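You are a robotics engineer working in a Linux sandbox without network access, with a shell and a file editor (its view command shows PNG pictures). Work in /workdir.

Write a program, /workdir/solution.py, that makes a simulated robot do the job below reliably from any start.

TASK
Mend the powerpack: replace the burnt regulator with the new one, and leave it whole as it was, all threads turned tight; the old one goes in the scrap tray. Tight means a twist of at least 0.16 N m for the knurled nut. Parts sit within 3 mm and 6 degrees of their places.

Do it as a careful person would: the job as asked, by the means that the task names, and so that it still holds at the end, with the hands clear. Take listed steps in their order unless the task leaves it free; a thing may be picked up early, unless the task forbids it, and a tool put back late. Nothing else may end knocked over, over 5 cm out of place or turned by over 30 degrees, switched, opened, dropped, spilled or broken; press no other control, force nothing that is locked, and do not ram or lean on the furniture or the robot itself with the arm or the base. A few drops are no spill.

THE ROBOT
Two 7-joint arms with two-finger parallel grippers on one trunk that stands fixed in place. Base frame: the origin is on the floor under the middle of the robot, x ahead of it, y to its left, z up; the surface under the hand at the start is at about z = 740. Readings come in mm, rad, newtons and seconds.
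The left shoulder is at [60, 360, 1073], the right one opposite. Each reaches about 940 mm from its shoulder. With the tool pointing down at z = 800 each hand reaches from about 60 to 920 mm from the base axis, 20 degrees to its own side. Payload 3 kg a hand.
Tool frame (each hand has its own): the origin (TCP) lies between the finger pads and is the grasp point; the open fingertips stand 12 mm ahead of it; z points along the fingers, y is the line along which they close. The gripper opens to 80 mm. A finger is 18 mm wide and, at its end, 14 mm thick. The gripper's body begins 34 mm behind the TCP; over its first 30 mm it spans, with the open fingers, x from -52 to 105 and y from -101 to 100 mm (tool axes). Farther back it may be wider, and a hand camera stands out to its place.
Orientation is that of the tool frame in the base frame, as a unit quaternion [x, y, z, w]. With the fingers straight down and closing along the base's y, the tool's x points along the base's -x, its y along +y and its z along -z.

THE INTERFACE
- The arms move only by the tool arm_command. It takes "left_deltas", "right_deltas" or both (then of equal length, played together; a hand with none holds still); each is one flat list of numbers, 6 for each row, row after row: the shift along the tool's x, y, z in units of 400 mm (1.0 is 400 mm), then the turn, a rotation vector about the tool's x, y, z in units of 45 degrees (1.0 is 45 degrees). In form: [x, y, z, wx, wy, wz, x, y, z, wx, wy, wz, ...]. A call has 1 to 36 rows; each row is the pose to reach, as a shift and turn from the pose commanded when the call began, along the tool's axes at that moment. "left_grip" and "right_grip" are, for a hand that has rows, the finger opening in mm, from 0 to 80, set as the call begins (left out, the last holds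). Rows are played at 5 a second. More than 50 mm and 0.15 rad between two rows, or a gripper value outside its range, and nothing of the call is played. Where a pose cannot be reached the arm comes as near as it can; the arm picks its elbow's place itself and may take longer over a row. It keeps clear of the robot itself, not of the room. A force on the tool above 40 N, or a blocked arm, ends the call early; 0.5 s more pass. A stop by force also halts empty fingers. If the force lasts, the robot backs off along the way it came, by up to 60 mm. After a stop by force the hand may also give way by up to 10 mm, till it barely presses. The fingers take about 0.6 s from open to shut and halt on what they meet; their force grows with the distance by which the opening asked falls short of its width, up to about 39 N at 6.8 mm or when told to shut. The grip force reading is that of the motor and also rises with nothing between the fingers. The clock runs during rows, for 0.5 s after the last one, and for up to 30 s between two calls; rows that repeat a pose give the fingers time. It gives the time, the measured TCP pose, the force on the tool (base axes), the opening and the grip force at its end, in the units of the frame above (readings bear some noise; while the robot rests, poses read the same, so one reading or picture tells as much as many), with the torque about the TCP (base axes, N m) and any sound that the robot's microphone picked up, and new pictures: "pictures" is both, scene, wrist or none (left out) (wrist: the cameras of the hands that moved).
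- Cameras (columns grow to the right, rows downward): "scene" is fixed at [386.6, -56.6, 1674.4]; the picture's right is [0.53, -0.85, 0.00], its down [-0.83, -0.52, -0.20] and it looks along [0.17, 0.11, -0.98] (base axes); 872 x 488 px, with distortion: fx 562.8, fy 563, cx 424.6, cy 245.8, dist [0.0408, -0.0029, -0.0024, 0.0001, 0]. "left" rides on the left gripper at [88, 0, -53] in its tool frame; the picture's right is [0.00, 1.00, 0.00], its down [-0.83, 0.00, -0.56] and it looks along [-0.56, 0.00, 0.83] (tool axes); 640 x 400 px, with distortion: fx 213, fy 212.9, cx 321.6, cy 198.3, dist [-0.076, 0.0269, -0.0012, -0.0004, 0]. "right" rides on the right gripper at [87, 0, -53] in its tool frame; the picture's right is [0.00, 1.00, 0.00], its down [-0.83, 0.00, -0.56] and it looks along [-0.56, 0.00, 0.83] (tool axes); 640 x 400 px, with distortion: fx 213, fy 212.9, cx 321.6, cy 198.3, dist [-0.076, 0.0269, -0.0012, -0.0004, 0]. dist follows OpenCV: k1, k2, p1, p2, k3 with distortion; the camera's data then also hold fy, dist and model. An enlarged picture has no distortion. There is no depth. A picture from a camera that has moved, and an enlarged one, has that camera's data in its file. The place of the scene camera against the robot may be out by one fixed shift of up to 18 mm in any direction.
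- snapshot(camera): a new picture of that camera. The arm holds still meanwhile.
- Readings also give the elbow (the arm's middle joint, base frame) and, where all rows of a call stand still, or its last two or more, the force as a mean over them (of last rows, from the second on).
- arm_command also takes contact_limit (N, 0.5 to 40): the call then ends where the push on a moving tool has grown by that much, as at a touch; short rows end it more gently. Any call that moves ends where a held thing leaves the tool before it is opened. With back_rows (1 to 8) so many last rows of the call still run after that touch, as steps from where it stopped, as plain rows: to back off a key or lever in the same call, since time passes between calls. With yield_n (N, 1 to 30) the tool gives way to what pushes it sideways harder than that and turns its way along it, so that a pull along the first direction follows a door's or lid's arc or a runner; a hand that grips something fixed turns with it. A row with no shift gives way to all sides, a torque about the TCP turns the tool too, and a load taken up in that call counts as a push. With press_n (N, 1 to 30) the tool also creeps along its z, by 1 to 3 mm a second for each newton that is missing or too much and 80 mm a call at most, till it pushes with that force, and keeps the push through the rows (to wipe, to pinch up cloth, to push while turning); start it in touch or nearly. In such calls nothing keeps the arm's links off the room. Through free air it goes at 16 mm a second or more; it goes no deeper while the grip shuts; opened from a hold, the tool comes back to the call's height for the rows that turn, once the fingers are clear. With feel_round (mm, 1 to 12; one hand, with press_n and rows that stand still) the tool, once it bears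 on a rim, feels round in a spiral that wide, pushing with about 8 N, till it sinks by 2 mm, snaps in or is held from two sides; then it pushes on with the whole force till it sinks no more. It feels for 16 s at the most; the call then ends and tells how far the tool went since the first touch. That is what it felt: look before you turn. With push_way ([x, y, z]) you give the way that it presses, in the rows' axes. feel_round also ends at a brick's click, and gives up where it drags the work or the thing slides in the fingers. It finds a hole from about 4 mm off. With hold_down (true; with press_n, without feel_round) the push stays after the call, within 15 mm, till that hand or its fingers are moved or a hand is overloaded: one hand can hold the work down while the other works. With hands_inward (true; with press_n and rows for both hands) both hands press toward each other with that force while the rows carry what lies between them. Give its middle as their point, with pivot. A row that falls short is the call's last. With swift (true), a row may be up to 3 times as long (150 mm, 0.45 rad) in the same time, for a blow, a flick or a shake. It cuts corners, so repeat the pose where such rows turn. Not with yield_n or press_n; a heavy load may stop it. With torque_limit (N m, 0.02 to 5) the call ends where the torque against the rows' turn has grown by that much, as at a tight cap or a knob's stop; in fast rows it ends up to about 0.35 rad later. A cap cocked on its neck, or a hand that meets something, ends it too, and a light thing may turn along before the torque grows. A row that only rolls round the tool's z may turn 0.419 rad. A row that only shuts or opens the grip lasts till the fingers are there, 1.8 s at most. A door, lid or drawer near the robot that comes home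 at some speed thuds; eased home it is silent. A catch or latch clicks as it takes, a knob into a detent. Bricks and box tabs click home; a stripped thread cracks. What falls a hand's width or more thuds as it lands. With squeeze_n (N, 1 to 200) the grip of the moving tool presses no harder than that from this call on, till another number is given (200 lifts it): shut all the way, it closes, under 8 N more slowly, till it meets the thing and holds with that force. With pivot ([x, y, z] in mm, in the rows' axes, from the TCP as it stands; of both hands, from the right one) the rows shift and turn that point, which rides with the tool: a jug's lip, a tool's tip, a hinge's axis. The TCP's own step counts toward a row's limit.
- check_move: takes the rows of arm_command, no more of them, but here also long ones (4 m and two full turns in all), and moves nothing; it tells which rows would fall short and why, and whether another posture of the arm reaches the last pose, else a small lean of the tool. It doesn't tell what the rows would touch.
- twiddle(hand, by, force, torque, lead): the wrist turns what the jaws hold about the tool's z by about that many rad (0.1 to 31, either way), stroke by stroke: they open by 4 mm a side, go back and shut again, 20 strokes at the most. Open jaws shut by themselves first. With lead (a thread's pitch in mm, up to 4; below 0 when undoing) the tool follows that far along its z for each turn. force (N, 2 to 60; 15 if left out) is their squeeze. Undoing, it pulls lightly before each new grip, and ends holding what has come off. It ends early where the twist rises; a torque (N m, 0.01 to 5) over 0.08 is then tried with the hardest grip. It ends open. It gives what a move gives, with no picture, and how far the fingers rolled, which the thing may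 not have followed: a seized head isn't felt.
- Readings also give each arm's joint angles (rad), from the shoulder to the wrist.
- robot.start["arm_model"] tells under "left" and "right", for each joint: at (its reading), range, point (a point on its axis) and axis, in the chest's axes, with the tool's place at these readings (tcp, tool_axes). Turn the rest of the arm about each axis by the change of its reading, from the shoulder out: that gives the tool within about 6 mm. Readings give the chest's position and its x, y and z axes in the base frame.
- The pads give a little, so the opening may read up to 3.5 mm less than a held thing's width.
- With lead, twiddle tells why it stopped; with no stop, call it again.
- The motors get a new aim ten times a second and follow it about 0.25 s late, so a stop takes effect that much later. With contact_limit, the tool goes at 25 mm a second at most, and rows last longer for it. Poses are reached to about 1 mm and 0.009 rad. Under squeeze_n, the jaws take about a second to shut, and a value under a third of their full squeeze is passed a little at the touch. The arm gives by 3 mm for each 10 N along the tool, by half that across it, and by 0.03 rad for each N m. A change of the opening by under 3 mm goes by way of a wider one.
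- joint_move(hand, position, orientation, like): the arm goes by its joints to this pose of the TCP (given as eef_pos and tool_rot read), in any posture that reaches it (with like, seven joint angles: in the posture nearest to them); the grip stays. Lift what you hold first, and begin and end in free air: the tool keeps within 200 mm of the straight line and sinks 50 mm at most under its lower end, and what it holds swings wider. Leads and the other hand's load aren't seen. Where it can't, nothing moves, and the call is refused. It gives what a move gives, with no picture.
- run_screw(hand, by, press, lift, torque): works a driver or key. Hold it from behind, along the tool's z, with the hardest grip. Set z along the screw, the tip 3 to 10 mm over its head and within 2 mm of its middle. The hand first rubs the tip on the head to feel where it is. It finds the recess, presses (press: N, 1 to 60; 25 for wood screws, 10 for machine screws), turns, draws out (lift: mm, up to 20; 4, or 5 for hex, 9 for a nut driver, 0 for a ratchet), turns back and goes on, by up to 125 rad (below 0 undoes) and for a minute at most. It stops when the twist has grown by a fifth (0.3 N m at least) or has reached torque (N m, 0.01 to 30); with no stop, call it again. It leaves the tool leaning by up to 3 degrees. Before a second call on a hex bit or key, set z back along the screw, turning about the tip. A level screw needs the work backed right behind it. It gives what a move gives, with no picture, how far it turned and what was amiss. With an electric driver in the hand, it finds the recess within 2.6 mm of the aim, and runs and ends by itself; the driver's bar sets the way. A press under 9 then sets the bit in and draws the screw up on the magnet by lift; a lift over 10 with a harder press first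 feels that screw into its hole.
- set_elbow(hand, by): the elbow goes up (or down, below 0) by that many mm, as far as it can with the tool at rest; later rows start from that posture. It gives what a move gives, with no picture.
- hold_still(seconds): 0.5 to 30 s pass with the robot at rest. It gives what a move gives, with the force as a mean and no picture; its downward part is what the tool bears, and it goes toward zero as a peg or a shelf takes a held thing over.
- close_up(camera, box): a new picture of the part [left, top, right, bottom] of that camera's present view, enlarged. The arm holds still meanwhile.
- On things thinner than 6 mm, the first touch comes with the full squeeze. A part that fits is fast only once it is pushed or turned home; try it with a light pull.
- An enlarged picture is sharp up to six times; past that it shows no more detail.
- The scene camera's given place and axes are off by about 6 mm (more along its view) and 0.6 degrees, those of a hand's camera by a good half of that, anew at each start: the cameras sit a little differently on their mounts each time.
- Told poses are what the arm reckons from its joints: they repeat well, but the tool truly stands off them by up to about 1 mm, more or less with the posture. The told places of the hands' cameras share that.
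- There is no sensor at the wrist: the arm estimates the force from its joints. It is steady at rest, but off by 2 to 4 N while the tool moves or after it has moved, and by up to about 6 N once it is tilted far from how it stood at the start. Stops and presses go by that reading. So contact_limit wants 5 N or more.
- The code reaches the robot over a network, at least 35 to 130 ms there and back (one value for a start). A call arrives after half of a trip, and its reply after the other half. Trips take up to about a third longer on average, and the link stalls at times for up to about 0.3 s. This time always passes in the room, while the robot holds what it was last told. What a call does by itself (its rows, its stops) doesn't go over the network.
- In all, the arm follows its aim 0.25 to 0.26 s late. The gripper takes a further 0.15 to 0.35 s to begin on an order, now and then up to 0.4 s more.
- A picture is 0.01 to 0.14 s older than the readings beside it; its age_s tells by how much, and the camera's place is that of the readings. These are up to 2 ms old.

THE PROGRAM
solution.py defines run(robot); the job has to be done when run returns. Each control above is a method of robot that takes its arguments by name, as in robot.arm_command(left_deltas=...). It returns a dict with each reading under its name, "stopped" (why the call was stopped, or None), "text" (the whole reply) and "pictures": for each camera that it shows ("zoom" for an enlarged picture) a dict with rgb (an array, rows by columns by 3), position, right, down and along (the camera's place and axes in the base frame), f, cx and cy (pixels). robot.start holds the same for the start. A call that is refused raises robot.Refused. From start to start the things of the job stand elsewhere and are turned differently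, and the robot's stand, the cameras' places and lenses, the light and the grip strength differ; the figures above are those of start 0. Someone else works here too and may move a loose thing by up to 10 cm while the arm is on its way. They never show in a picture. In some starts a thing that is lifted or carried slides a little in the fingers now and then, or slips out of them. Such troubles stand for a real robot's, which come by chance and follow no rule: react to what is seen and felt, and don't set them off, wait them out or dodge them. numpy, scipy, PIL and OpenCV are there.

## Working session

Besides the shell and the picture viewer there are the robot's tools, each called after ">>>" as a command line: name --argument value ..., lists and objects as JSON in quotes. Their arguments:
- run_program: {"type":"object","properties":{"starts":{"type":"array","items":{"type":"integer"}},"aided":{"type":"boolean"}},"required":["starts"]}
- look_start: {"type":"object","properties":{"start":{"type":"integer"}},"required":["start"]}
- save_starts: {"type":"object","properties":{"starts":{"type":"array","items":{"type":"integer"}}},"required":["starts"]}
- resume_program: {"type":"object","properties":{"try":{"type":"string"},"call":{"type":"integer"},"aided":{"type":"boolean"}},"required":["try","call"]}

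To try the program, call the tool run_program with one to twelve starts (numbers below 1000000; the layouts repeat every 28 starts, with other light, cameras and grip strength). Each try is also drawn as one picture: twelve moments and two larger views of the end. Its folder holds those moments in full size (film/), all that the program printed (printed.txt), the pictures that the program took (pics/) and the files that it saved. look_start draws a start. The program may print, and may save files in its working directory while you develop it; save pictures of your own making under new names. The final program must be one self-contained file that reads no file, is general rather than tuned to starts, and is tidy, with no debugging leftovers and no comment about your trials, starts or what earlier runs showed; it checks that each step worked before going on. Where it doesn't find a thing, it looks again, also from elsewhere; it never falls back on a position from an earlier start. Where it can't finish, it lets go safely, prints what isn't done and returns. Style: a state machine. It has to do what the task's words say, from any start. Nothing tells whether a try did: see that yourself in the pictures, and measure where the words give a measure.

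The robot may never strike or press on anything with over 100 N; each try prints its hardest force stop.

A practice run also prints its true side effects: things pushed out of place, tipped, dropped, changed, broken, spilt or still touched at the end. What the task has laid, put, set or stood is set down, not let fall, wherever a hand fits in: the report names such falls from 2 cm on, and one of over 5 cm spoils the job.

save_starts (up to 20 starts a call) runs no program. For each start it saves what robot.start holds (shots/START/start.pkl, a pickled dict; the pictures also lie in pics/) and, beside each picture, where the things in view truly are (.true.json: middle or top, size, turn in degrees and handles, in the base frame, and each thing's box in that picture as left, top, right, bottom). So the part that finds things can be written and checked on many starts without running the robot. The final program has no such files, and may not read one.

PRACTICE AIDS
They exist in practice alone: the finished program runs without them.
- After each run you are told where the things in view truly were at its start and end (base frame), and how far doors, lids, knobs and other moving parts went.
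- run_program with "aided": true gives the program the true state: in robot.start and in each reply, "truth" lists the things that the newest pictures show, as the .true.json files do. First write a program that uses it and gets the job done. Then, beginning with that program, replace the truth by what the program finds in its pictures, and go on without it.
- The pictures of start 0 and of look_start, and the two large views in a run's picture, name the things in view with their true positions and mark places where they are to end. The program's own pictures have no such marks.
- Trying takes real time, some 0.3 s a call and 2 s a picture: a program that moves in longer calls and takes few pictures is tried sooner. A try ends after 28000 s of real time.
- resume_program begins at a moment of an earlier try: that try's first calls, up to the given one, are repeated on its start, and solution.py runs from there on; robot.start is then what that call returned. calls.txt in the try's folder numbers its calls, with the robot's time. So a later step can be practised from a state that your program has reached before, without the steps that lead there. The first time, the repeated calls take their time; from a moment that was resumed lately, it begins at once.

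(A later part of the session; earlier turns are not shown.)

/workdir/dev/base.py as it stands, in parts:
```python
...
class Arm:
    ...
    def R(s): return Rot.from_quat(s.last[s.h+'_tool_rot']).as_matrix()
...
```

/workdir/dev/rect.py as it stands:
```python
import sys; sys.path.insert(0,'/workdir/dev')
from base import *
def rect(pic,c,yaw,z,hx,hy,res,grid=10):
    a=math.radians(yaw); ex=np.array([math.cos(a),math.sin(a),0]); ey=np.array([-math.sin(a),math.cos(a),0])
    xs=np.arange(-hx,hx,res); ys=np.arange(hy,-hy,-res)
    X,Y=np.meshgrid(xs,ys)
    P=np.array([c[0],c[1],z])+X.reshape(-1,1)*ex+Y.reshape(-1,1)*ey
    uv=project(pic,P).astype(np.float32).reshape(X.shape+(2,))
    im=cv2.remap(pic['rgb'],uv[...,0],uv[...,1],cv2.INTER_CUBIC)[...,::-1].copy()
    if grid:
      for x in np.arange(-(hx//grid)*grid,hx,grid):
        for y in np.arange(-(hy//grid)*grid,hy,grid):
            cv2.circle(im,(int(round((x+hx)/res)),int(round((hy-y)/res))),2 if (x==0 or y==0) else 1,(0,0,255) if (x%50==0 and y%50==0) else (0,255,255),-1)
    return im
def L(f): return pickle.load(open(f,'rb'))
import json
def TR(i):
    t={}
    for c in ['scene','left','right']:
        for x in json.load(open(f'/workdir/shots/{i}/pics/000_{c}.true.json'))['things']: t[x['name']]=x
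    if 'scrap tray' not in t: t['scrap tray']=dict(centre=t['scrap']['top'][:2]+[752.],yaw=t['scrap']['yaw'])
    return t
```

>>> run_program --starts '[2,6,12,17,23,11,19,26]' --aided true

```text
start 2: the program ran to its end; ended at 30 s after 28 calls; force stops 0; side effects: none; picture: runs/016_start2/film.png
truly, at the start (base frame, mm): powerpack base middle [715.0, -18.0, 776.0], turned -141.0 degrees; new regulator middle [542.0, -29.0, 748.0], turned -128.0 degrees; powerpack cover middle [715.0, -18.0, 785.0], turned -141.0 degrees; knurled nut middle [726.0, -9.0, 812.0], turned -141.0 degrees; scrap top [859.0, 124.0, 744.0], turned -135.0 degrees; scrap tray middle [859.0, 124.0, 752.0], turned -135.0 degrees
truly, at the end (base frame, mm): powerpack base middle [715.0, -18.0, 776.0], turned -141.0 degrees; new regulator middle [542.0, -29.0, 748.0], turned -128.0 degrees; powerpack cover middle [715.0, -18.0, 785.0], turned -141.0 degrees; knurled nut middle [726.0, -9.0, 812.0], turned -141.0 degrees; scrap top [859.0, 124.0, 744.0], turned -135.0 degrees; scrap tray middle [859.0, 124.0, 752.0], turned -135.0 degrees
 0.0041]), 'down': array([ 0.1401, -0.8161,  0.5607]), 'along': array([ 0.0998, -0.5517, -0.8281]), 'f': 344.1, 'cx': 321.4, 'cy': 313.4, 'age_s': 0.115, 'rgb': (397, 640, 3)}
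go [736.7 -30.5 870. ] | t 14.8 p [736.7, -30.7, 870.6] q [0.256, 0.967, -0.002, -0.001] F [0.3, -0.4, 1.0] T [-0.13, -0.05, 0.16] gap 79.8 0.1 stop 
c1 {'position': array([661.6,  12.1, 923.4]), 'right': array([ 0.4971,  0.8677, -0.0033]), 'down': array([ 0.7187, -0.4096,  0.5619]), 'along': array([ 0.4862, -0.2817, -0.8272]), 'f': 330.3, 'cx': 306.5, 'cy': 281.4, 'age_s': 0.115, 'rgb': (397, 640, 3)}
go [738.5  -9.4 940. ] | t 16.7 p [738.6, -9.9, 940.0] q [-0.174, 0.985, -0.001, 0.001] F [-1.3, 0.0, 0.6] T [0.01, -0.22, 0.01] gap 79.8 0.1 stop 
c2 {'position': array([657.2, -39.6, 992.5]), 'right': array([-3.412e-01,  9.400e-01, -2.000e-04]), 'down': array([0.7758, 0.2816, 0.5648]), 'along': array([ 0.5309,  0.1926, -0.8253]), 'f': 350.9, 'cx': 346.0, 'cy': 343.4, 'age_s': 0.138, 'rgb': (397, 640, 3)}
go [723.6   5.5 880. ] | t 18.5 p [723.9, 5.4, 880.5] q [-0.576, 0.817, -0.001, 0.0] F [-0.3, -0.5, 0.6] T [-0.04, -0.14, 0.27] gap 79.8 0.1 stop 
c3 {'position': array([694.7, -76.5, 933. ]), 'right': array([-0.9415,  0.3371, -0.0017]), 'down': array([0.2778, 0.7787, 0.5624]), 'along': array([ 0.191 ,  0.529 , -0.8268]), 'f': 290.2, 'cx': 282.5, 'cy': 284.1, 'age_s': 0.114, 'rgb': (397, 640, 3)}
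go [723.6   5.5 900. ] | t 21.0 p [723.8, 5.1, 900.8] q [0.0, 1.0, 0.001, 0.002] F [-0.7, -0.9, -0.2] T [-0.02, -0.07, 0.02] gap 79.8 0.1 stop 
go [542. -29. 850.] | t 23.9 p [543.0, -30.1, 851.2] q [-0.173, 0.985, 0.001, 0.001] F [-1.3, -0.6, 1.1] T [-0.03, 0.02, 0.04] gap 79.8 0.1 stop 
n4 {'position': array([461.4, -59.2, 903.3]), 'right': array([-0.339 ,  0.9408,  0.0027]), 'down': array([0.7774, 0.2786, 0.564 ]), 'along': array([ 0.5298,  0.1933, -0.8258]), 'f': 844.8, 'cx': 322.1, 'cy': 294.1, 'age_s': 0.123, 'rgb': (397, 640, 3)}
go [542. -29. 840.] | t 27.3 p [542.8, -29.8, 840.3] q [0.421, 0.907, 0.001, 0.001] F [-0.6, -0.8, 0.8] T [0.03, 0.08, 0.06] gap 79.8 0.1 stop 
n5 {'position': array([486.9,  36.4, 892.8]), 'right': array([0.7646, 0.6445, 0.0029]), 'down': array([ 0.5313, -0.633 ,  0.5631]), 'along': array([ 0.3648, -0.4291, -0.8264]), 'f': 1034.0, 'cx': 335.1, 'cy': 275.8, 'age_s': 0.11, 'rgb': (397, 640, 3)}
go [ 620.   60. 1050.] | t 29.7 p [620.7, 58.9, 1049.8] q [0.259, 0.966, 0.0, -0.001] F [-1.0, 0.8, 0.5] T [0.0, -0.14, 0.14] gap 79.8 0.0 stop 
real 38.28655743598938

start 6: the program ran to its end; ended at 23 s after 21 calls; force stops 0; side effects: none; picture: runs/016_start6/film.png
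truly, at the start (base frame, mm): powerpack base middle [650.0, 20.0, 776.0], turned -110.0 degrees; new regulator middle [676.0, -220.0, 748.0], turned -114.0 degrees; powerpack cover middle [650.0, 20.0, 785.0], turned -110.0 degrees; knurled nut middle [655.0, 33.0, 812.0], turned -110.0 degrees; scrap top [859.0, 124.0, 744.0], turned -135.0 degrees; scrap tray middle [859.0, 124.0, 752.0], turned -135.0 degrees
truly, at the end (base frame, mm): powerpack base middle [650.0, 20.0, 776.0], turned -110.0 degrees; new regulator middle [676.0, -220.0, 748.0], turned -114.0 degrees; powerpack cover middle [650.0, 20.0, 785.0], turned -110.0 degrees; knurled nut middle [655.0, 33.0, 812.0], turned -110.0 degrees; scrap top [859.0, 124.0, 744.0], turned -135.0 degrees; scrap tray middle [859.0, 124.0, 752.0], turned -135.0 degrees
fingers 11.534281492233276
go [ 305. -271. 1150.] | t 11.0 p [306.0, -271.0, 1150.6] q [0.257, 0.966, -0.002, 0.001] F [0.2, 0.7, 0.1] T [0.0, 0.0, 0.07] gap 80.0 0.0 stop 
[0.155, -0.991, 0.136, 2.658, 0.11, 1.471, 0.74]
go [654.3  -4.6 900. ] | t 13.7 p [655.2, -4.3, 900.1] q [0.644, 0.765, 0.001, -0.003] F [-0.4, -0.4, 0.9] T [-0.1, 0.01, -0.08] gap 80.0 0.1 stop 
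c0 {'position': array([640.3,  80.5, 952.5]), 'right': array([ 0.9852,  0.1715, -0.0028]), 'down': array([ 0.1437, -0.8166,  0.5591]), 'along': array([ 0.0936, -0.5511, -0.8291]), 'f': 309.6, 'cx': 291.3, 'cy': 303.5, 'age_s': 0.106, 'rgb': (397, 640, 3)}
go [671.7   7.5 870. ] | t 15.7 p [672.6, 8.0, 869.4] q [0.257, 0.966, -0.001, -0.001] F [0.4, 0.3, 2.5] T [-0.25, -0.06, -0.19] gap 80.0 0.1 stop 
c1 {'position': array([597.5,  51.4, 922.1]), 'right': array([ 0.4993,  0.8664, -0.0036]), 'down': array([ 0.7183, -0.4115,  0.5612]), 'along': array([ 0.4847, -0.2828, -0.8277]), 'f': 365.4, 'cx': 327.9, 'cy': 268.3, 'age_s': 0.102, 'rgb': (397, 640, 3)}
go [673.5  28.6 940. ] | t 17.6 p [673.7, 28.3, 940.0] q [-0.176, 0.984, -0.002, 0.0] F [0.6, -0.7, 0.6] T [-0.02, -0.07, -0.32] gap 80.0 0.1 stop 
c2 {'position': array([592.1,  -1.7, 992.6]), 'right': array([-0.3455,  0.9384, -0.0032]), 'down': array([0.7756, 0.2875, 0.5619]), 'along': array([ 0.5283,  0.1917, -0.8271]), 'f': 364.6, 'cx': 329.7, 'cy': 348.0, 'age_s': 0.108, 'rgb': (397, 640, 3)}
go [658.6  43.5 880. ] | t 19.6 p [659.0, 43.3, 879.3] q [-0.576, 0.817, 0.002, -0.002] F [-0.7, -0.6, 2.2] T [0.05, -0.05, -0.02] gap 80.0 0.1 stop 
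c3 {'position': array([630.2, -38.2, 932.1]), 'right': array([-0.9412,  0.3378,  0.0049]), 'down': array([0.2822, 0.7782, 0.561 ]), 'along': array([ 0.1857,  0.5294, -0.8278]), 'f': 300.0, 'cx': 318.3, 'cy': 293.9, 'age_s': 0.105, 'rgb': (397, 640, 3)}
go [ 620.   60. 1050.] | t 22.8 p [620.6, 60.4, 1049.2] q [0.26, 0.966, 0.001, 0.002] F [0.6, 0.6, 0.7] T [-0.19, 0.15, -0.07] gap 80.0 0.1 stop 
real 27.153947114944458

start 12: the program ran to its end; ended at 27 s after 28 calls; force stops 0; side effects: none; picture: runs/016_start12/film.png
truly, at the start (base frame, mm): powerpack base middle [703.0, -6.0, 776.0], turned -140.0 degrees; new regulator middle [579.0, 14.0, 748.0], turned -2.0 degrees; powerpack cover middle [703.0, -6.0, 785.0], turned -140.0 degrees; knurled nut middle [714.0, 3.0, 812.0], turned -140.0 degrees; scrap top [824.0, 159.0, 744.0], turned -135.0 degrees; scrap tray middle [824.0, 159.0, 752.0], turned -135.0 degrees
truly, at the end (base frame, mm): powerpack base middle [703.0, -6.0, 776.0], turned -140.0 degrees; new regulator middle [579.0, 14.0, 748.0], turned -2.0 degrees; powerpack cover middle [703.0, -6.0, 785.0], turned -140.0 degrees; knurled nut middle [714.0, 3.0, 812.0], turned -140.0 degrees; scrap top [824.0, 159.0, 744.0], turned -135.0 degrees; scrap tray middle [824.0, 159.0, 752.0], turned -135.0 degrees
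00e-04]), 'down': array([ 0.1374, -0.8178,  0.5589]), 'along': array([ 0.0926, -0.5511, -0.8293]), 'f': 336.8, 'cx': 318.9, 'cy': 311.9, 'age_s': 0.033, 'rgb': (397, 640, 3)}
go [724.7 -18.5 870. ] | t 13.7 p [725.0, -18.7, 870.1] q [0.257, 0.966, -0.001, -0.001] F [0.2, -1.5, 0.2] T [0.13, -0.07, 0.02] gap 79.7 0.2 stop 
c1 {'position': array([650.5,  24.5, 923.3]), 'right': array([ 0.4967,  0.8679, -0.0019]), 'down': array([ 0.7199, -0.4108,  0.5594]), 'along': array([ 0.4847, -0.2792, -0.8289]), 'f': 337.1, 'cx': 308.8, 'cy': 280.6, 'age_s': 0.04, 'rgb': (397, 640, 3)}
go [726.5   2.6 940. ] | t 15.6 p [726.5, 2.9, 940.4] q [-0.176, 0.984, 0.0, 0.003] F [0.2, 0.7, -0.4] T [-0.15, -0.09, 0.01] gap 79.7 0.0 stop 
c2 {'position': array([645. , -27.1, 992.8]), 'right': array([-3.462e-01,  9.382e-01, -9.000e-04]), 'down': array([0.7736, 0.286 , 0.5656]), 'along': array([ 0.5309,  0.1952, -0.8247]), 'f': 352.2, 'cx': 347.8, 'cy': 344.8, 'age_s': 0.047, 'rgb': (397, 640, 3)}
go [711.6  17.5 880. ] | t 17.4 p [712.1, 18.0, 880.1] q [-0.574, 0.819, -0.001, 0.0] F [1.8, 0.4, 0.2] T [-0.13, -0.02, -0.06] gap 79.7 0.1 stop 
c3 {'position': array([682.4, -63.5, 933.3]), 'right': array([-9.397e-01,  3.421e-01, -6.000e-04]), 'down': array([0.2828, 0.7778, 0.5613]), 'along': array([ 0.1925,  0.5273, -0.8277]), 'f': 290.2, 'cx': 282.5, 'cy': 284.1, 'age_s': 0.031, 'rgb': (397, 640, 3)}
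go [711.6  17.5 900. ] | t 19.8 p [712.0, 17.4, 899.7] q [0.002, 1.0, 0.0, 0.001] F [-2.2, -1.2, -0.1] T [0.02, -0.28, 0.01] gap 79.7 0.1 stop 
go [579.  14. 850.] | t 22.1 p [579.5, 14.4, 850.2] q [-0.173, 0.985, 0.002, 0.0] F [1.0, 1.4, 0.1] T [-0.17, 0.03, 0.07] gap 79.7 0.1 stop 
n4 {'position': array([497.8, -15.3, 902.6]), 'right': array([-0.3408,  0.9401,  0.0049]), 'down': array([0.7784, 0.2792, 0.5622]), 'along': array([ 0.5273,  0.1953, -0.827 ]), 'f': 862.7, 'cx': 316.2, 'cy': 292.0, 'age_s': 0.036, 'rgb': (397, 640, 3)}
go [579.  14. 840.] | t 25.5 p [579.6, 14.5, 840.5] q [0.423, 0.906, 0.003, 0.0] F [1.4, -1.3, -1.5] T [0.18, 0.03, 0.06] gap 79.7 0.0 stop 
n5 {'position': array([523.5,  80.2, 892.7]), 'right': array([0.7665, 0.6422, 0.005 ]), 'down': array([ 0.5298, -0.6369,  0.5602]), 'along': array([ 0.3629, -0.4267, -0.8284]), 'f': 836.1, 'cx': 332.3, 'cy': 263.2, 'age_s': 0.037, 'rgb': (397, 640, 3)}
go [ 620.   60. 1050.] | t 27.1 p [619.8, 60.5, 1050.2] q [0.257, 0.966, -0.001, 0.001] F [1.1, -0.5, -0.7] T [0.09, 0.02, -0.04] gap 79.7 0.1 stop 
real 36.059203147888184

start 17: the program ran to its end; ended at 30 s after 28 calls; force stops 0; side effects: none; picture: runs/016_start17/film.png
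truly, at the start (base frame, mm): powerpack base middle [685.0, 39.0, 776.0], turned -174.0 degrees; new regulator middle [603.0, -107.0, 748.0], turned 71.0 degrees; powerpack cover middle [685.0, 39.0, 785.0], turned -174.0 degrees; knurled nut middle [699.0, 40.0, 812.0], turned -174.0 degrees; scrap top [824.0, 159.0, 744.0], turned -135.0 degrees
truly, at the end (base frame, mm): powerpack base middle [685.0, 39.0, 776.0], turned -174.0 degrees; new regulator middle [603.0, -107.0, 748.0], turned 71.0 degrees; powerpack cover middle [685.0, 39.0, 785.0], turned -174.0 degrees; knurled nut middle [699.0, 40.0, 812.0], turned -174.0 degrees; scrap top [824.0, 159.0, 744.0], turned -135.0 degrees; scrap tray middle [824.0, 159.0, 752.0], turned -135.0 degrees
': array([ 0.1405, -0.8131,  0.5651]), 'along': array([ 0.0982, -0.5565, -0.8251]), 'f': 455.6, 'cx': 318.6, 'cy': 312.1, 'age_s': 0.051, 'rgb': (397, 640, 3)}
go [706.7  26.5 870. ] | t 15.8 p [706.3, 25.5, 870.0] q [0.259, 0.966, 0.002, 0.0] F [0.9, -1.9, -0.1] T [0.16, 0.2, 0.07] gap 80.1 0.0 stop 
c1 {'position': array([631.3,  68.8, 923. ]), 'right': array([0.4997, 0.8662, 0.0037]), 'down': array([ 0.7158, -0.4153,  0.5613]), 'along': array([ 0.4877, -0.2778, -0.8277]), 'f': 280.5, 'cx': 354.9, 'cy': 274.9, 'age_s': 0.044, 'rgb': (397, 640, 3)}
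go [708.5  47.6 940. ] | t 17.7 p [708.7, 47.1, 940.2] q [-0.174, 0.985, 0.0, -0.003] F [0.7, -2.0, 0.4] T [0.17, 0.0, 0.05] gap 80.1 0.1 stop 
c2 {'position': array([627.5,  17.2, 993.4]), 'right': array([-3.445e-01,  9.388e-01, -2.000e-04]), 'down': array([0.7785, 0.2858, 0.5588]), 'along': array([ 0.5247,  0.1923, -0.8293]), 'f': 352.2, 'cx': 293.7, 'cy': 344.9, 'age_s': 0.024, 'rgb': (397, 640, 3)}
go [693.6  62.5 880. ] | t 19.5 p [693.5, 62.2, 879.6] q [-0.576, 0.817, 0.001, -0.002] F [-0.5, -1.4, 0.8] T [0.1, -0.09, 0.11] gap 80.1 0.0 stop 
c3 {'position': array([664.5, -19.6, 932.4]), 'right': array([-0.9417,  0.3364,  0.0039]), 'down': array([0.2804, 0.7788, 0.5611]), 'along': array([ 0.1858,  0.5296, -0.8277]), 'f': 325.5, 'cx': 325.3, 'cy': 291.8, 'age_s': 0.027, 'rgb': (397, 640, 3)}
go [693.6  62.5 900. ] | t 22.0 p [693.4, 62.3, 900.7] q [0.002, 1.0, 0.002, 0.002] F [1.4, -0.7, 0.6] T [0.04, 0.07, -0.02] gap 80.1 0.0 stop 
go [ 603. -107.  850.] | t 24.3 p [602.8, -107.3, 850.7] q [-0.174, 0.985, 0.0, 0.0] F [-0.2, 0.9, -0.3] T [-0.21, -0.03, 0.02] gap 80.1 0.1 stop 
n4 {'position': array([ 521.2, -136.8,  902.9]), 'right': array([-3.426e-01,  9.395e-01, -7.000e-04]), 'down': array([0.7771, 0.2838, 0.5618]), 'along': array([ 0.528 ,  0.192 , -0.8272]), 'f': 871.2, 'cx': 322.2, 'cy': 290.9, 'age_s': 0.046, 'rgb': (397, 640, 3)}
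go [ 603. -107.  840.] | t 27.8 p [602.4, -107.8, 840.9] q [0.422, 0.907, 0.0, -0.001] F [-0.4, -1.8, 1.1] T [0.12, 0.01, 0.1] gap 80.1 0.1 stop 
n5 {'position': array([546.5, -41.6, 894.1]), 'right': array([7.649e-01, 6.441e-01, 7.000e-04]), 'down': array([ 0.5329, -0.6334,  0.5611]), 'along': array([ 0.3618, -0.4288, -0.8277]), 'f': 880.6, 'cx': 318.1, 'cy': 268.6, 'age_s': 0.037, 'rgb': (397, 640, 3)}
go [ 620.   60. 1050.] | t 29.7 p [619.8, 60.0, 1050.1] q [0.261, 0.965, -0.001, -0.001] F [-0.1, -2.2, 2.1] T [0.24, 0.07, -0.16] gap 80.1 0.1 stop 
real 35.22470474243164

start 23: the program ran to its end; ended at 22 s after 21 calls; force stops 0; side effects: none; picture: runs/016_start23/film.png
truly, at the start (base frame, mm): powerpack base middle [649.0, 53.0, 776.0], turned -151.0 degrees; new regulator middle [707.0, -176.0, 748.0], turned -151.0 degrees; powerpack cover middle [649.0, 53.0, 785.0], turned -151.0 degrees; knurled nut middle [661.0, 60.0, 812.0], turned -151.0 degrees; scrap top [824.0, 159.0, 744.0], turned -135.0 degrees
truly, at the end (base frame, mm): powerpack base middle [649.0, 53.0, 776.0], turned -151.0 degrees; new regulator middle [707.0, -176.0, 748.0], turned -151.0 degrees; powerpack cover middle [649.0, 53.0, 785.0], turned -151.0 degrees; knurled nut middle [661.0, 60.0, 812.0], turned -151.0 degrees; scrap top [824.0, 159.0, 744.0], turned -135.0 degrees; scrap tray middle [824.0, 159.0, 752.0], turned -135.0 degrees
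fingers 12.112645864486694
go [ 305. -271. 1150.] | t 10.4 p [304.5, -271.6, 1149.8] q [0.258, 0.966, 0.002, 0.001] F [1.8, -0.2, 0.8] T [0.17, 0.11, 0.0] gap 79.6 0.1 stop 
[0.187, -0.997, 0.11, 2.667, 0.096, 1.468, 0.759]
go [653.3  28.4 900. ] | t 13.0 p [653.4, 27.5, 900.9] q [0.643, 0.766, -0.002, 0.0] F [1.0, 4.8, -1.0] T [-0.31, -0.02, 0.06] gap 79.9 0.1 stop 
c0 {'position': array([638.3, 112.5, 952.6]), 'right': array([ 0.9849,  0.1732, -0.0021]), 'down': array([ 0.1444, -0.8134,  0.5635]), 'along': array([ 0.0959, -0.5553, -0.8261]), 'f': 397.2, 'cx': 332.8, 'cy': 319.8, 'age_s': 0.03, 'rgb': (397, 640, 3)}
go [670.7  40.5 870. ] | t 14.8 p [670.3, 39.6, 869.6] q [0.258, 0.966, -0.001, 0.001] F [0.6, 2.7, 1.6] T [-0.3, -0.08, -0.01] gap 79.9 0.0 stop 
c1 {'position': array([595.1,  82.8, 922. ]), 'right': array([ 0.4993,  0.8664, -0.0016]), 'down': array([ 0.7153, -0.4111,  0.5652]), 'along': array([ 0.489 , -0.2834, -0.825 ]), 'f': 289.1, 'cx': 322.5, 'cy': 283.0, 'age_s': 0.035, 'rgb': (397, 640, 3)}
go [672.5  61.6 940. ] | t 16.7 p [672.2, 60.8, 940.4] q [-0.174, 0.985, 0.001, 0.002] F [-0.8, 2.0, 1.9] T [-0.21, -0.21, 0.0] gap 79.9 0.2 stop 
c2 {'position': array([590.7,  31. , 992.4]), 'right': array([-0.3411,  0.9401,  0.0021]), 'down': array([0.7761, 0.2803, 0.5648]), 'along': array([ 0.5304,  0.1943, -0.8252]), 'f': 360.7, 'cx': 345.7, 'cy': 347.3, 'age_s': 0.029, 'rgb': (397, 640, 3)}
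go [657.6  76.5 880. ] | t 18.5 p [657.5, 75.9, 880.7] q [-0.574, 0.819, 0.001, -0.001] F [0.3, 2.0, 1.6] T [-0.09, -0.04, 0.02] gap 79.9 0.0 stop 
c3 {'position': array([627.9,  -5.4, 933.1]), 'right': array([-0.9397,  0.3419,  0.0018]), 'down': array([0.2838, 0.777 , 0.5619]), 'along': array([ 0.1907,  0.5286, -0.8272]), 'f': 291.1, 'cx': 293.9, 'cy': 285.1, 'age_s': 0.044, 'rgb': (397, 640, 3)}
go [ 620.   60. 1050.] | t 21.7 p [620.0, 60.0, 1050.5] q [0.26, 0.966, -0.001, 0.003] F [0.6, 2.1, 0.1] T [-0.21, -0.17, 0.01] gap 79.9 0.0 stop 
real 27.276243686676025

start 11: the program ran to its end; ended at 29 s after 28 calls; force stops 0; side effects: none; picture: runs/016_start11/film.png
truly, at the start (base frame, mm): powerpack base middle [639.0, 8.0, 776.0], turned -127.0 degrees; new regulator middle [780.0, 55.0, 748.0], turned 125.0 degrees; powerpack cover middle [639.0, 8.0, 785.0], turned -127.0 degrees; knurled nut middle [647.0, 20.0, 812.0], turned -127.0 degrees; scrap top [859.0, 124.0, 744.0], turned -135.0 degrees
truly, at the end (base frame, mm): powerpack base middle [639.0, 8.0, 776.0], turned -127.0 degrees; new regulator middle [780.0, 55.0, 748.0], turned 125.0 degrees; powerpack cover middle [639.0, 8.0, 785.0], turned -127.0 degrees; knurled nut middle [647.0, 20.0, 812.0], turned -127.0 degrees; scrap top [859.0, 124.0, 744.0], turned -135.0 degrees; scrap tray middle [859.0, 124.0, 752.0], turned -135.0 degrees
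 1.694e-01, 2.000e-04]), 'down': array([ 0.1403, -0.8169,  0.5595]), 'along': array([ 0.0949, -0.5515, -0.8288]), 'f': 313.0, 'cx': 301.9, 'cy': 306.8, 'age_s': 0.039, 'rgb': (397, 640, 3)}
go [660.7  -4.5 870. ] | t 14.4 p [660.2, -4.7, 869.8] q [0.259, 0.966, -0.002, -0.001] F [0.5, -1.5, -0.3] T [0.19, -0.1, 0.1] gap 80.0 0.1 stop 
c1 {'position': array([585.4,  38.6, 922.6]), 'right': array([ 0.5002,  0.8658, -0.0041]), 'down': array([ 0.7175, -0.4119,  0.5618]), 'along': array([ 0.4848, -0.2839, -0.8272]), 'f': 364.6, 'cx': 316.0, 'cy': 259.9, 'age_s': 0.041, 'rgb': (397, 640, 3)}
go [662.5  16.6 940. ] | t 16.2 p [662.8, 15.9, 940.1] q [-0.175, 0.985, -0.001, -0.001] F [0.3, -0.9, -2.1] T [0.21, 0.02, 0.12] gap 80.0 0.1 stop 
c2 {'position': array([581.7, -13.6, 992.3]), 'right': array([-0.3446,  0.9387, -0.0021]), 'down': array([0.7764, 0.2863, 0.5613]), 'along': array([ 0.5275,  0.1918, -0.8276]), 'f': 349.0, 'cx': 340.6, 'cy': 341.7, 'age_s': 0.019, 'rgb': (397, 640, 3)}
go [647.6  31.5 880. ] | t 18.0 p [647.6, 31.6, 880.5] q [-0.576, 0.818, -0.002, -0.002] F [-0.1, -1.9, -0.1] T [0.35, -0.16, 0.21] gap 80.0 0.1 stop 
c3 {'position': array([618.6, -49.7, 933.1]), 'right': array([-0.9419,  0.3359, -0.0022]), 'down': array([0.2774, 0.7814, 0.5591]), 'along': array([ 0.1895,  0.526 , -0.8291]), 'f': 291.4, 'cx': 277.2, 'cy': 285.6, 'age_s': 0.021, 'rgb': (397, 640, 3)}
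go [647.6  31.5 900. ] | t 20.4 p [647.6, 31.6, 900.1] q [0.001, 1.0, 0.0, 0.0] F [1.9, 0.3, -1.5] T [-0.01, 0.11, -0.06] gap 80.0 0.0 stop 
go [780.  55. 850.] | t 23.1 p [780.0, 54.4, 853.2] q [-0.174, 0.985, -0.001, 0.003] F [0.4, -1.5, 0.2] T [0.25, -0.01, -0.06] gap 80.0 0.2 stop 
n4 {'position': array([698.5,  24.6, 905. ]), 'right': array([-0.3422,  0.9396, -0.002 ]), 'down': array([0.7741, 0.2832, 0.5662]), 'along': array([ 0.5326,  0.1922, -0.8243]), 'f': 1059.8, 'cx': 325.3, 'cy': 312.9, 'age_s': 0.028, 'rgb': (397, 640, 3)}
go [780.  55. 840.] | t 27.1 p [779.6, 54.4, 840.0] q [0.425, 0.905, 0.002, 0.0] F [0.0, -1.3, 0.1] T [0.19, -0.09, 0.04] gap 80.0 0.1 stop 
n5 {'position': array([724. , 120.9, 892.6]), 'right': array([0.7691, 0.6392, 0.0039]), 'down': array([ 0.5272, -0.6377,  0.5616]), 'along': array([ 0.3615, -0.4298, -0.8274]), 'f': 912.0, 'cx': 309.5, 'cy': 264.5, 'age_s': 0.022, 'rgb': (397, 640, 3)}
go [ 620.   60. 1050.] | t 28.9 p [620.1, 59.8, 1048.8] q [0.256, 0.967, 0.0, 0.002] F [1.8, 0.3, -1.2] T [0.08, 0.17, 0.1] gap 80.0 0.1 stop 
real 37.74019479751587

start 19: the program ran to its end; ended at 22 s after 21 calls; force stops 0; side effects: none; picture: runs/016_start19/film.png
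truly, at the start (base frame, mm): powerpack base middle [704.0, -3.0, 776.0], turned -103.0 degrees; new regulator middle [676.0, -197.0, 748.0], turned -64.0 degrees; powerpack cover middle [704.0, -3.0, 785.0], turned -103.0 degrees; knurled nut middle [707.0, 11.0, 812.0], turned -103.0 degrees; scrap top [824.0, 159.0, 744.0], turned -135.0 degrees; scrap tray middle [824.0, 159.0, 752.0], turned -135.0 degrees
truly, at the end (base frame, mm): powerpack base middle [704.0, -3.0, 776.0], turned -103.0 degrees; new regulator middle [676.0, -197.0, 748.0], turned -64.0 degrees; powerpack cover middle [704.0, -3.0, 785.0], turned -103.0 degrees; knurled nut middle [707.0, 11.0, 812.0], turned -103.0 degrees; scrap top [824.0, 159.0, 744.0], turned -135.0 degrees; scrap tray middle [824.0, 159.0, 752.0], turned -135.0 degrees
fingers 13.105684518814087
go [ 305. -271. 1150.] | t 10.3 p [304.7, -271.0, 1149.7] q [0.26, 0.966, 0.001, 0.004] F [-1.2, -0.1, 0.1] T [0.04, -0.17, -0.14] gap 80.1 0.0 stop 
[0.157, -1.005, 0.134, 2.669, 0.113, 1.466, 0.744]
go [708.3 -27.6 900. ] | t 12.9 p [708.2, -28.0, 900.9] q [0.644, 0.765, 0.001, 0.001] F [0.9, -0.6, 0.1] T [0.11, 0.27, -0.22] gap 79.9 0.0 stop 
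c0 {'position': array([693.1,  56.9, 952.8]), 'right': array([0.9848, 0.1738, 0.0027]), 'down': array([ 0.142 , -0.8139,  0.5634]), 'along': array([ 0.1001, -0.5543, -0.8262]), 'f': 312.1, 'cx': 285.7, 'cy': 305.9, 'age_s': 0.123, 'rgb': (397, 640, 3)}
go [725.7 -15.5 870. ] | t 14.9 p [726.2, -15.2, 869.8] q [0.255, 0.967, -0.003, -0.001] F [0.3, -0.7, 0.0] T [0.14, 0.06, -0.01] gap 79.9 0.0 stop 
c1 {'position': array([650.8,  28. , 922.2]), 'right': array([ 0.496 ,  0.8683, -0.006 ]), 'down': array([ 0.7192, -0.407 ,  0.5632]), 'along': array([ 0.4866, -0.2837, -0.8263]), 'f': 360.1, 'cx': 326.9, 'cy': 278.1, 'age_s': 0.111, 'rgb': (397, 640, 3)}
go [727.5   5.6 940. ] | t 16.9 p [727.3, 5.6, 940.1] q [-0.174, 0.985, -0.003, 0.0] F [1.5, -1.6, -0.3] T [0.28, 0.07, -0.22] gap 79.9 0.0 stop 
c2 {'position': array([645.9, -23.7, 993.1]), 'right': array([-0.3409,  0.9401, -0.0055]), 'down': array([0.7765, 0.2849, 0.562 ]), 'along': array([ 0.53  ,  0.1873, -0.8271]), 'f': 391.5, 'cx': 322.8, 'cy': 350.1, 'age_s': 0.14, 'rgb': (397, 640, 3)}
go [712.6  20.5 880. ] | t 18.8 p [713.0, 20.9, 880.5] q [-0.573, 0.819, -0.002, -0.001] F [0.4, -2.2, 0.8] T [0.29, -0.02, -0.17] gap 79.9 0.1 stop 
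c3 {'position': array([683.2, -60.6, 932.7]), 'right': array([-0.9392,  0.3433, -0.0035]), 'down': array([0.283 , 0.7799, 0.5584]), 'along': array([ 0.1944,  0.5235, -0.8296]), 'f': 296.5, 'cx': 347.8, 'cy': 290.4, 'age_s': 0.111, 'rgb': (397, 640, 3)}
go [ 620.   60. 1050.] | t 22.1 p [620.2, 60.0, 1050.0] q [0.26, 0.966, 0.0, 0.003] F [2.8, -0.4, 0.4] T [0.26, 0.26, -0.18] gap 79.9 0.1 stop 
real 30.359885454177856

start 26: the program ran to its end; ended at 31 s after 28 calls; force stops 0; side effects: none; picture: runs/016_start26/film.png
truly, at the start (base frame, mm): powerpack base middle [739.0, -51.0, 776.0], turned -73.0 degrees; new regulator middle [591.0, -200.0, 748.0], turned 120.0 degrees; powerpack cover middle [739.0, -51.0, 785.0], turned -73.0 degrees; knurled nut middle [735.0, -38.0, 812.0], turned -73.0 degrees; scrap top [894.0, 88.0, 744.0], turned -135.0 degrees
truly, at the end (base frame, mm): powerpack base middle [739.0, -51.0, 776.0], turned -73.0 degrees; new regulator middle [591.0, -200.0, 748.0], turned 120.0 degrees; powerpack cover middle [739.0, -51.0, 785.0], turned -73.0 degrees; knurled nut middle [735.0, -38.0, 812.0], turned -73.0 degrees; scrap top [894.0, 88.0, 744.0], turned -135.0 degrees; scrap tray middle [894.0, 88.0, 752.0], turned -135.0 degrees
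.0] T [0.44, -0.24, -0.06] gap 79.7 0.0 stop 
    ['left hand out of reach, approached as far as the arm can: row 2 (row 2: the arm is stretched; short by 4.0 mm and 0.052 rad)']
c1 {'position': array([707.7,  10.2, 945.3]), 'right': array([0.9095, 0.4157, 0.0017]), 'down': array([ 0.342 , -0.7504,  0.5657]), 'along': array([ 0.2364, -0.5139, -0.8246]), 'f': 310.2, 'cx': 281.3, 'cy': 296.4, 'age_s': 0.027, 'rgb': (397, 640, 3)}
go [762.5 -42.4 940. ] | t 16.5 p [752.6, -52.7, 919.0] q [0.147, 0.989, 0.0, 0.003] F [1.2, -2.1, 1.4] T [0.31, 0.01, -0.09] gap 79.7 0.0 stop 
    ['left hand out of reach, approached as far as the arm can: row 6 (row 6: the arm is stretched; short by 3.0 mm and 0.052 rad)']
c2 {'position': array([669.4, -27.4, 971.6]), 'right': array([ 0.2915,  0.9565, -0.0014]), 'down': array([ 0.7877, -0.2393,  0.5676]), 'along': array([ 0.5427, -0.1665, -0.8232]), 'f': 381.5, 'cx': 319.7, 'cy': 310.6, 'age_s': 0.035, 'rgb': (397, 640, 3)}
go [747.6 -27.5 880. ] | t 19.5 p [748.4, -27.8, 880.1] q [-0.573, 0.82, -0.001, 0.001] F [-0.9, -0.5, 1.3] T [0.21, -0.24, 0.01] gap 79.7 0.2 stop 
c3 {'position': array([ 718.1, -108.9,  932.9]), 'right': array([-0.9381,  0.3464, -0.0035]), 'down': array([0.2845, 0.7764, 0.5624]), 'along': array([ 0.1976,  0.5265, -0.8269]), 'f': 291.0, 'cx': 349.1, 'cy': 285.3, 'age_s': 0.037, 'rgb': (397, 640, 3)}
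go [747.6 -27.5 900. ] | t 22.1 p [747.8, -27.3, 900.2] q [0.005, 1.0, -0.001, 0.002] F [0.5, -1.6, 1.4] T [0.33, -0.03, -0.08] gap 79.7 0.1 stop 
go [ 591. -200.  850.] | t 24.7 p [590.0, -199.2, 850.3] q [-0.173, 0.985, 0.0, 0.0] F [0.9, -0.3, 0.9] T [0.11, 0.1, 0.03] gap 79.7 0.0 stop 
n4 {'position': array([ 508.6, -228.6,  903.3]), 'right': array([-0.3398,  0.9405, -0.0028]), 'down': array([0.7766, 0.2823, 0.5631]), 'along': array([ 0.5304,  0.1891, -0.8264]), 'f': 1118.2, 'cx': 341.7, 'cy': 303.3, 'age_s': 0.025, 'rgb': (397, 640, 3)}
go [ 591. -200.  840.] | t 28.3 p [590.5, -199.6, 840.6] q [0.426, 0.905, 0.0, 0.0] F [2.4, 0.9, 1.1] T [0.05, 0.05, 0.0] gap 79.7 0.1 stop 
n5 {'position': array([ 535.5, -132.8,  892.8]), 'right': array([ 7.709e-01,  6.370e-01, -4.000e-04]), 'down': array([ 0.5267, -0.6372,  0.5627]), 'along': array([ 0.3582, -0.434 , -0.8267]), 'f': 891.9, 'cx': 309.7, 'cy': 262.9, 'age_s': 0.036, 'rgb': (397, 640, 3)}
go [ 620.   60. 1050.] | t 30.5 p [619.5, 60.9, 1048.8] q [0.261, 0.965, -0.001, -0.002] F [-1.2, -0.6, -1.5] T [0.2, -0.29, 0.05] gap 79.7 0.1 stop 
real 35.18983221054077
```

```bash
cd /workdir; ls -la --time-style=full-iso runs/016*/printed.txt; grep -h real runs/016*/printed.txt; cut -c1-220 runs/016_start2/printed.txt
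```

```text
-rw-r--r-- 1 agent agent 2942 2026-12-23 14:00:30.269787632 +0000 runs/016_start11/printed.txt
-rw-r--r-- 1 agent agent 2959 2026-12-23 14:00:27.408537923 +0000 runs/016_start12/printed.txt
-rw-r--r-- 1 agent agent 2962 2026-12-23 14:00:52.192828926 +0000 runs/016_start17/printed.txt
-rw-r--r-- 1 agent agent 2002 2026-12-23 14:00:21.710952053 +0000 runs/016_start19/printed.txt
-rw-r--r-- 1 agent agent 2946 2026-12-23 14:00:31.605582833 +0000 runs/016_start2/printed.txt
-rw-r--r-- 1 agent agent 2000 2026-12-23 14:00:40.768869877 +0000 runs/016_start23/printed.txt
-rw-r--r-- 1 agent agent 3372 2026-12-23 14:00:53.502262988 +0000 runs/016_start26/printed.txt
-rw-r--r-- 1 agent agent 2004 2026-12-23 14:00:44.228685640 +0000 runs/016_start6/printed.txt
real 37.74019479751587
real 36.059203147888184
real 35.22470474243164
real 30.359885454177856
real 38.28655743598938
real 27.276243686676025
real 35.18983221054077
real 27.153947114944458
fingers 11.940499544143677
go [ 305. -271. 1150.] | t 10.4 p [304.7, -271.0, 1150.2] q [0.258, 0.966, 0.0, 0.001] F [-0.8, 1.3, 0.1] T [-0.1, -0.18, 0.04] gap 79.8 0.0 stop 
[0.183, -0.995, 0.115, 2.663, 0.098, 1.47, 0.759]
go [719.3 -42.6 900. ] | t 13.0 p [719.7, -42.5, 900.1] q [0.643, 0.765, 0.002, 0.0] F [-0.4, -0.3, 1.0] T [0.02, 0.04, 0.27] gap 79.8 0.0 stop 
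c0 {'position': array([704.9,  42.1, 952.7]), 'right': array([0.985 , 0.172 , 0.0041]), 'down': array([ 0.1401, -0.8161,  0.5607]), 'along': array([ 0.0998, -0.5517, -0.8281]), 'f': 344.1, 'cx': 321.4, 'cy': 313.4, 'age_
go [736.7 -30.5 870. ] | t 14.8 p [736.7, -30.7, 870.6] q [0.256, 0.967, -0.002, -0.001] F [0.3, -0.4, 1.0] T [-0.13, -0.05, 0.16] gap 79.8 0.1 stop 
c1 {'position': array([661.6,  12.1, 923.4]), 'right': array([ 0.4971,  0.8677, -0.0033]), 'down': array([ 0.7187, -0.4096,  0.5619]), 'along': array([ 0.4862, -0.2817, -0.8272]), 'f': 330.3, 'cx': 306.5, 'cy': 281.4, 'a
go [738.5  -9.4 940. ] | t 16.7 p [738.6, -9.9, 940.0] q [-0.174, 0.985, -0.001, 0.001] F [-1.3, 0.0, 0.6] T [0.01, -0.22, 0.01] gap 79.8 0.1 stop 
c2 {'position': array([657.2, -39.6, 992.5]), 'right': array([-3.412e-01,  9.400e-01, -2.000e-04]), 'down': array([0.7758, 0.2816, 0.5648]), 'along': array([ 0.5309,  0.1926, -0.8253]), 'f': 350.9, 'cx': 346.0, 'cy': 343
go [723.6   5.5 880. ] | t 18.5 p [723.9, 5.4, 880.5] q [-0.576, 0.817, -0.001, 0.0] F [-0.3, -0.5, 0.6] T [-0.04, -0.14, 0.27] gap 79.8 0.1 stop 
c3 {'position': array([694.7, -76.5, 933. ]), 'right': array([-0.9415,  0.3371, -0.0017]), 'down': array([0.2778, 0.7787, 0.5624]), 'along': array([ 0.191 ,  0.529 , -0.8268]), 'f': 290.2, 'cx': 282.5, 'cy': 284.1, 'age_
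go [723.6   5.5 900. ] | t 21.0 p [723.8, 5.1, 900.8] q [0.0, 1.0, 0.001, 0.002] F [-0.7, -0.9, -0.2] T [-0.02, -0.07, 0.02] gap 79.8 0.1 stop 
go [542. -29. 850.] | t 23.9 p [543.0, -30.1, 851.2] q [-0.173, 0.985, 0.001, 0.001] F [-1.3, -0.6, 1.1] T [-0.03, 0.02, 0.04] gap 79.8 0.1 stop 
n4 {'position': array([461.4, -59.2, 903.3]), 'right': array([-0.339 ,  0.9408,  0.0027]), 'down': array([0.7774, 0.2786, 0.564 ]), 'along': array([ 0.5298,  0.1933, -0.8258]), 'f': 844.8, 'cx': 322.1, 'cy': 294.1, 'age_
go [542. -29. 840.] | t 27.3 p [542.8, -29.8, 840.3] q [0.421, 0.907, 0.001, 0.001] F [-0.6, -0.8, 0.8] T [0.03, 0.08, 0.06] gap 79.8 0.1 stop 
n5 {'position': array([486.9,  36.4, 892.8]), 'right': array([0.7646, 0.6445, 0.0029]), 'down': array([ 0.5313, -0.633 ,  0.5631]), 'along': array([ 0.3648, -0.4291, -0.8264]), 'f': 1034.0, 'cx': 335.1, 'cy': 275.8, 'age
go [ 620.   60. 1050.] | t 29.7 p [620.7, 58.9, 1049.8] q [0.259, 0.966, 0.0, -0.001] F [-1.0, 0.8, 0.5] T [0.0, -0.14, 0.14] gap 79.8 0.0 stop 
real 38.28655743598938
```

```bash
cd /workdir; cat > dev/m1.py <<'E'
import sys; sys.path.insert(0,'/workdir/dev')
from rect import *
ims=[]
for s in (2,6,12):
    row=[]
    for f in ('fl80','fl40','fl0'):
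        d=L(f'runs/016_start{s}/{f}.pkl'); im=d['pic']['rgb'][...,::-1].astype(float); im=(255*(im/255)**0.7).astype(np.uint8); row.append(cv2.resize(im,(640,400)))
    ims.append(np.hstack(row))
cv2.imwrite('view/m.png',np.vstack(ims))
d=L('runs/016_start2/fl0.pkl'); print({k:v for k,v in d['pic'].items() if k!='rgb'},d['gap'])
E
python3 dev/m1.py
```

```text
{'position': array([ 475. ,  172.6, 1103.9]), 'right': array([-3.0e-04,  1.0e+00,  1.2e-03]), 'down': array([ 8.266e-01, -4.000e-04,  5.628e-01]), 'along': array([ 0.5628,  0.0011, -0.8266]), 'f': 801.0, 'cx': 325.9, 'cy': -138.4, 'age_s': 0.108} 0.0
```

View /workdir/view/m.png

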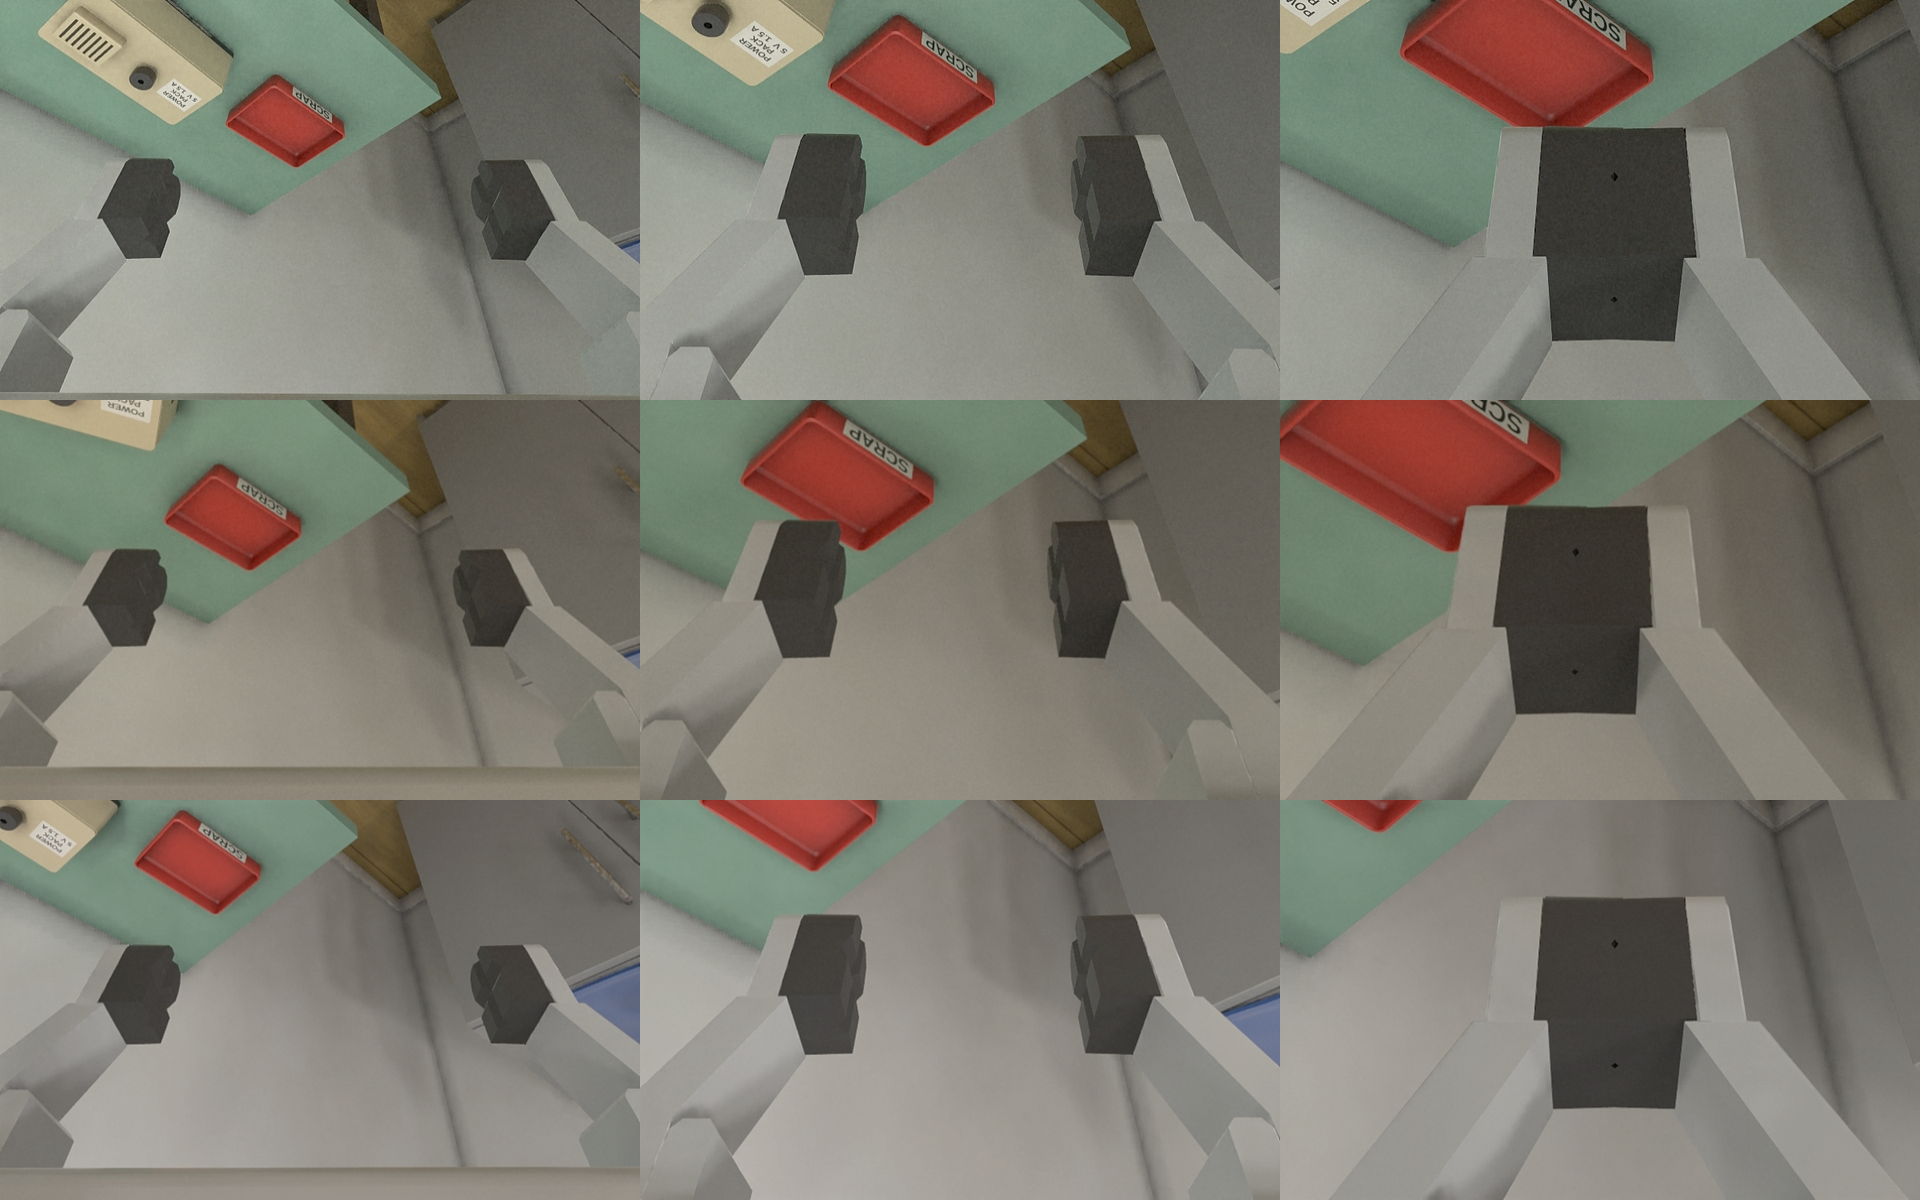

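```bash
cd /workdir; cat > dev/m1.py <<'E'
import sys; sys.path.insert(0,'/workdir/dev')
from rect import *
import glob
np.set_printoptions(suppress=True,linewidth=200,precision=3)
for s in (2,6,12,17):
    rows=[]
    for f in sorted(glob.glob(f'runs/016_start{s}/*.pkl')):
        d=L(f); p=d['pic']; C=np.column_stack([p['right'],p['down'],p['along']]); M=d['R'].T@C
        M0=np.array([[0,-0.8269,-0.5624],[1,0,0],[0,-0.5624,0.8269]])
        rows.append(np.r_[d['R'].T@(p['position']-d['p']),Rot.from_matrix(M@M0.T).as_rotvec()*1000]); 
        if s==2: print(f[-8:],rows[-1])
    print(s,np.mean(rows,0),np.std(rows,0))
rows=[]
for i in range(28):
    s=L(f'shots/{i}/start.pkl')
    for h in('left','right'):
        p=s['pictures'][h]; R=Rot.from_quat(s[h+'_tool_rot']).as_matrix();C=np.column_stack([p['right'],p['down'],p['along']]); M=R.T@C
        rows.append(np.r_[R.T@(p['position']-s[h+'_eef_pos']),Rot.from_matrix(M@M0.T).as_rotvec()*1000])
print(np.mean(rows,0),np.std(rows,0))
E
python3 dev/m1.py
```

```text
2/c0.pkl [ 86.02    0.133 -52.378  -1.063  -0.49    0.006]
2/c1.pkl [ 86.488  -0.196 -52.721  -1.074  -0.313   2.655]
2/c2.pkl [ 86.564  -0.136 -52.64   -2.172  -1.235   1.532]
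2/c3.pkl [ 87.01   -0.098 -52.4     0.102  -1.226   1.23 ]
/fl0.pkl [ 86.6     0.073 -52.7    -1.167  -0.501   1.706]
fl40.pkl [ 86.6     0.073 -52.7    -1.167  -0.501   1.756]
fl80.pkl [ 86.5    -0.1   -52.8    -1.167  -0.499  -0.244]
/fr0.pkl [ 86.9     0.2   -52.8    -0.551  -0.139   0.342]
fr40.pkl [ 86.9     0.2   -52.8    -0.58   -0.139   0.383]
fr80.pkl [ 86.9     0.2   -52.8    -0.551  -0.139   0.342]
2/n4.pkl [ 86.512   0.532 -52.3    -1.057   0.391   1.833]
2/n5.pkl [ 86.593   0.175 -52.584  -0.261   0.07    1.33 ]
t2/o.pkl [ 86.668   0.081 -52.933  -1.44   -0.267   1.245]
2 [ 86.635   0.087 -52.658  -0.935  -0.384   1.086] [0.247 0.185 0.185 0.551 0.438 0.818]
6 [ 86.644  -0.023 -52.711   0.288  -0.059   0.084] [0.351 0.189 0.3   0.494 0.656 1.522]
12 [ 86.533   0.033 -52.801  -0.75    0.948   0.229] [0.192 0.228 0.284 0.594 0.83  0.63 ]
17 [ 86.628   0.046 -52.82    0.133  -0.196  -0.459] [0.18  0.201 0.272 0.724 0.695 0.794]
[ 86.656   0.08  -52.784  -0.032   0.201   0.007] [0.314 0.263 0.324 0.996 0.942 1.094]
```

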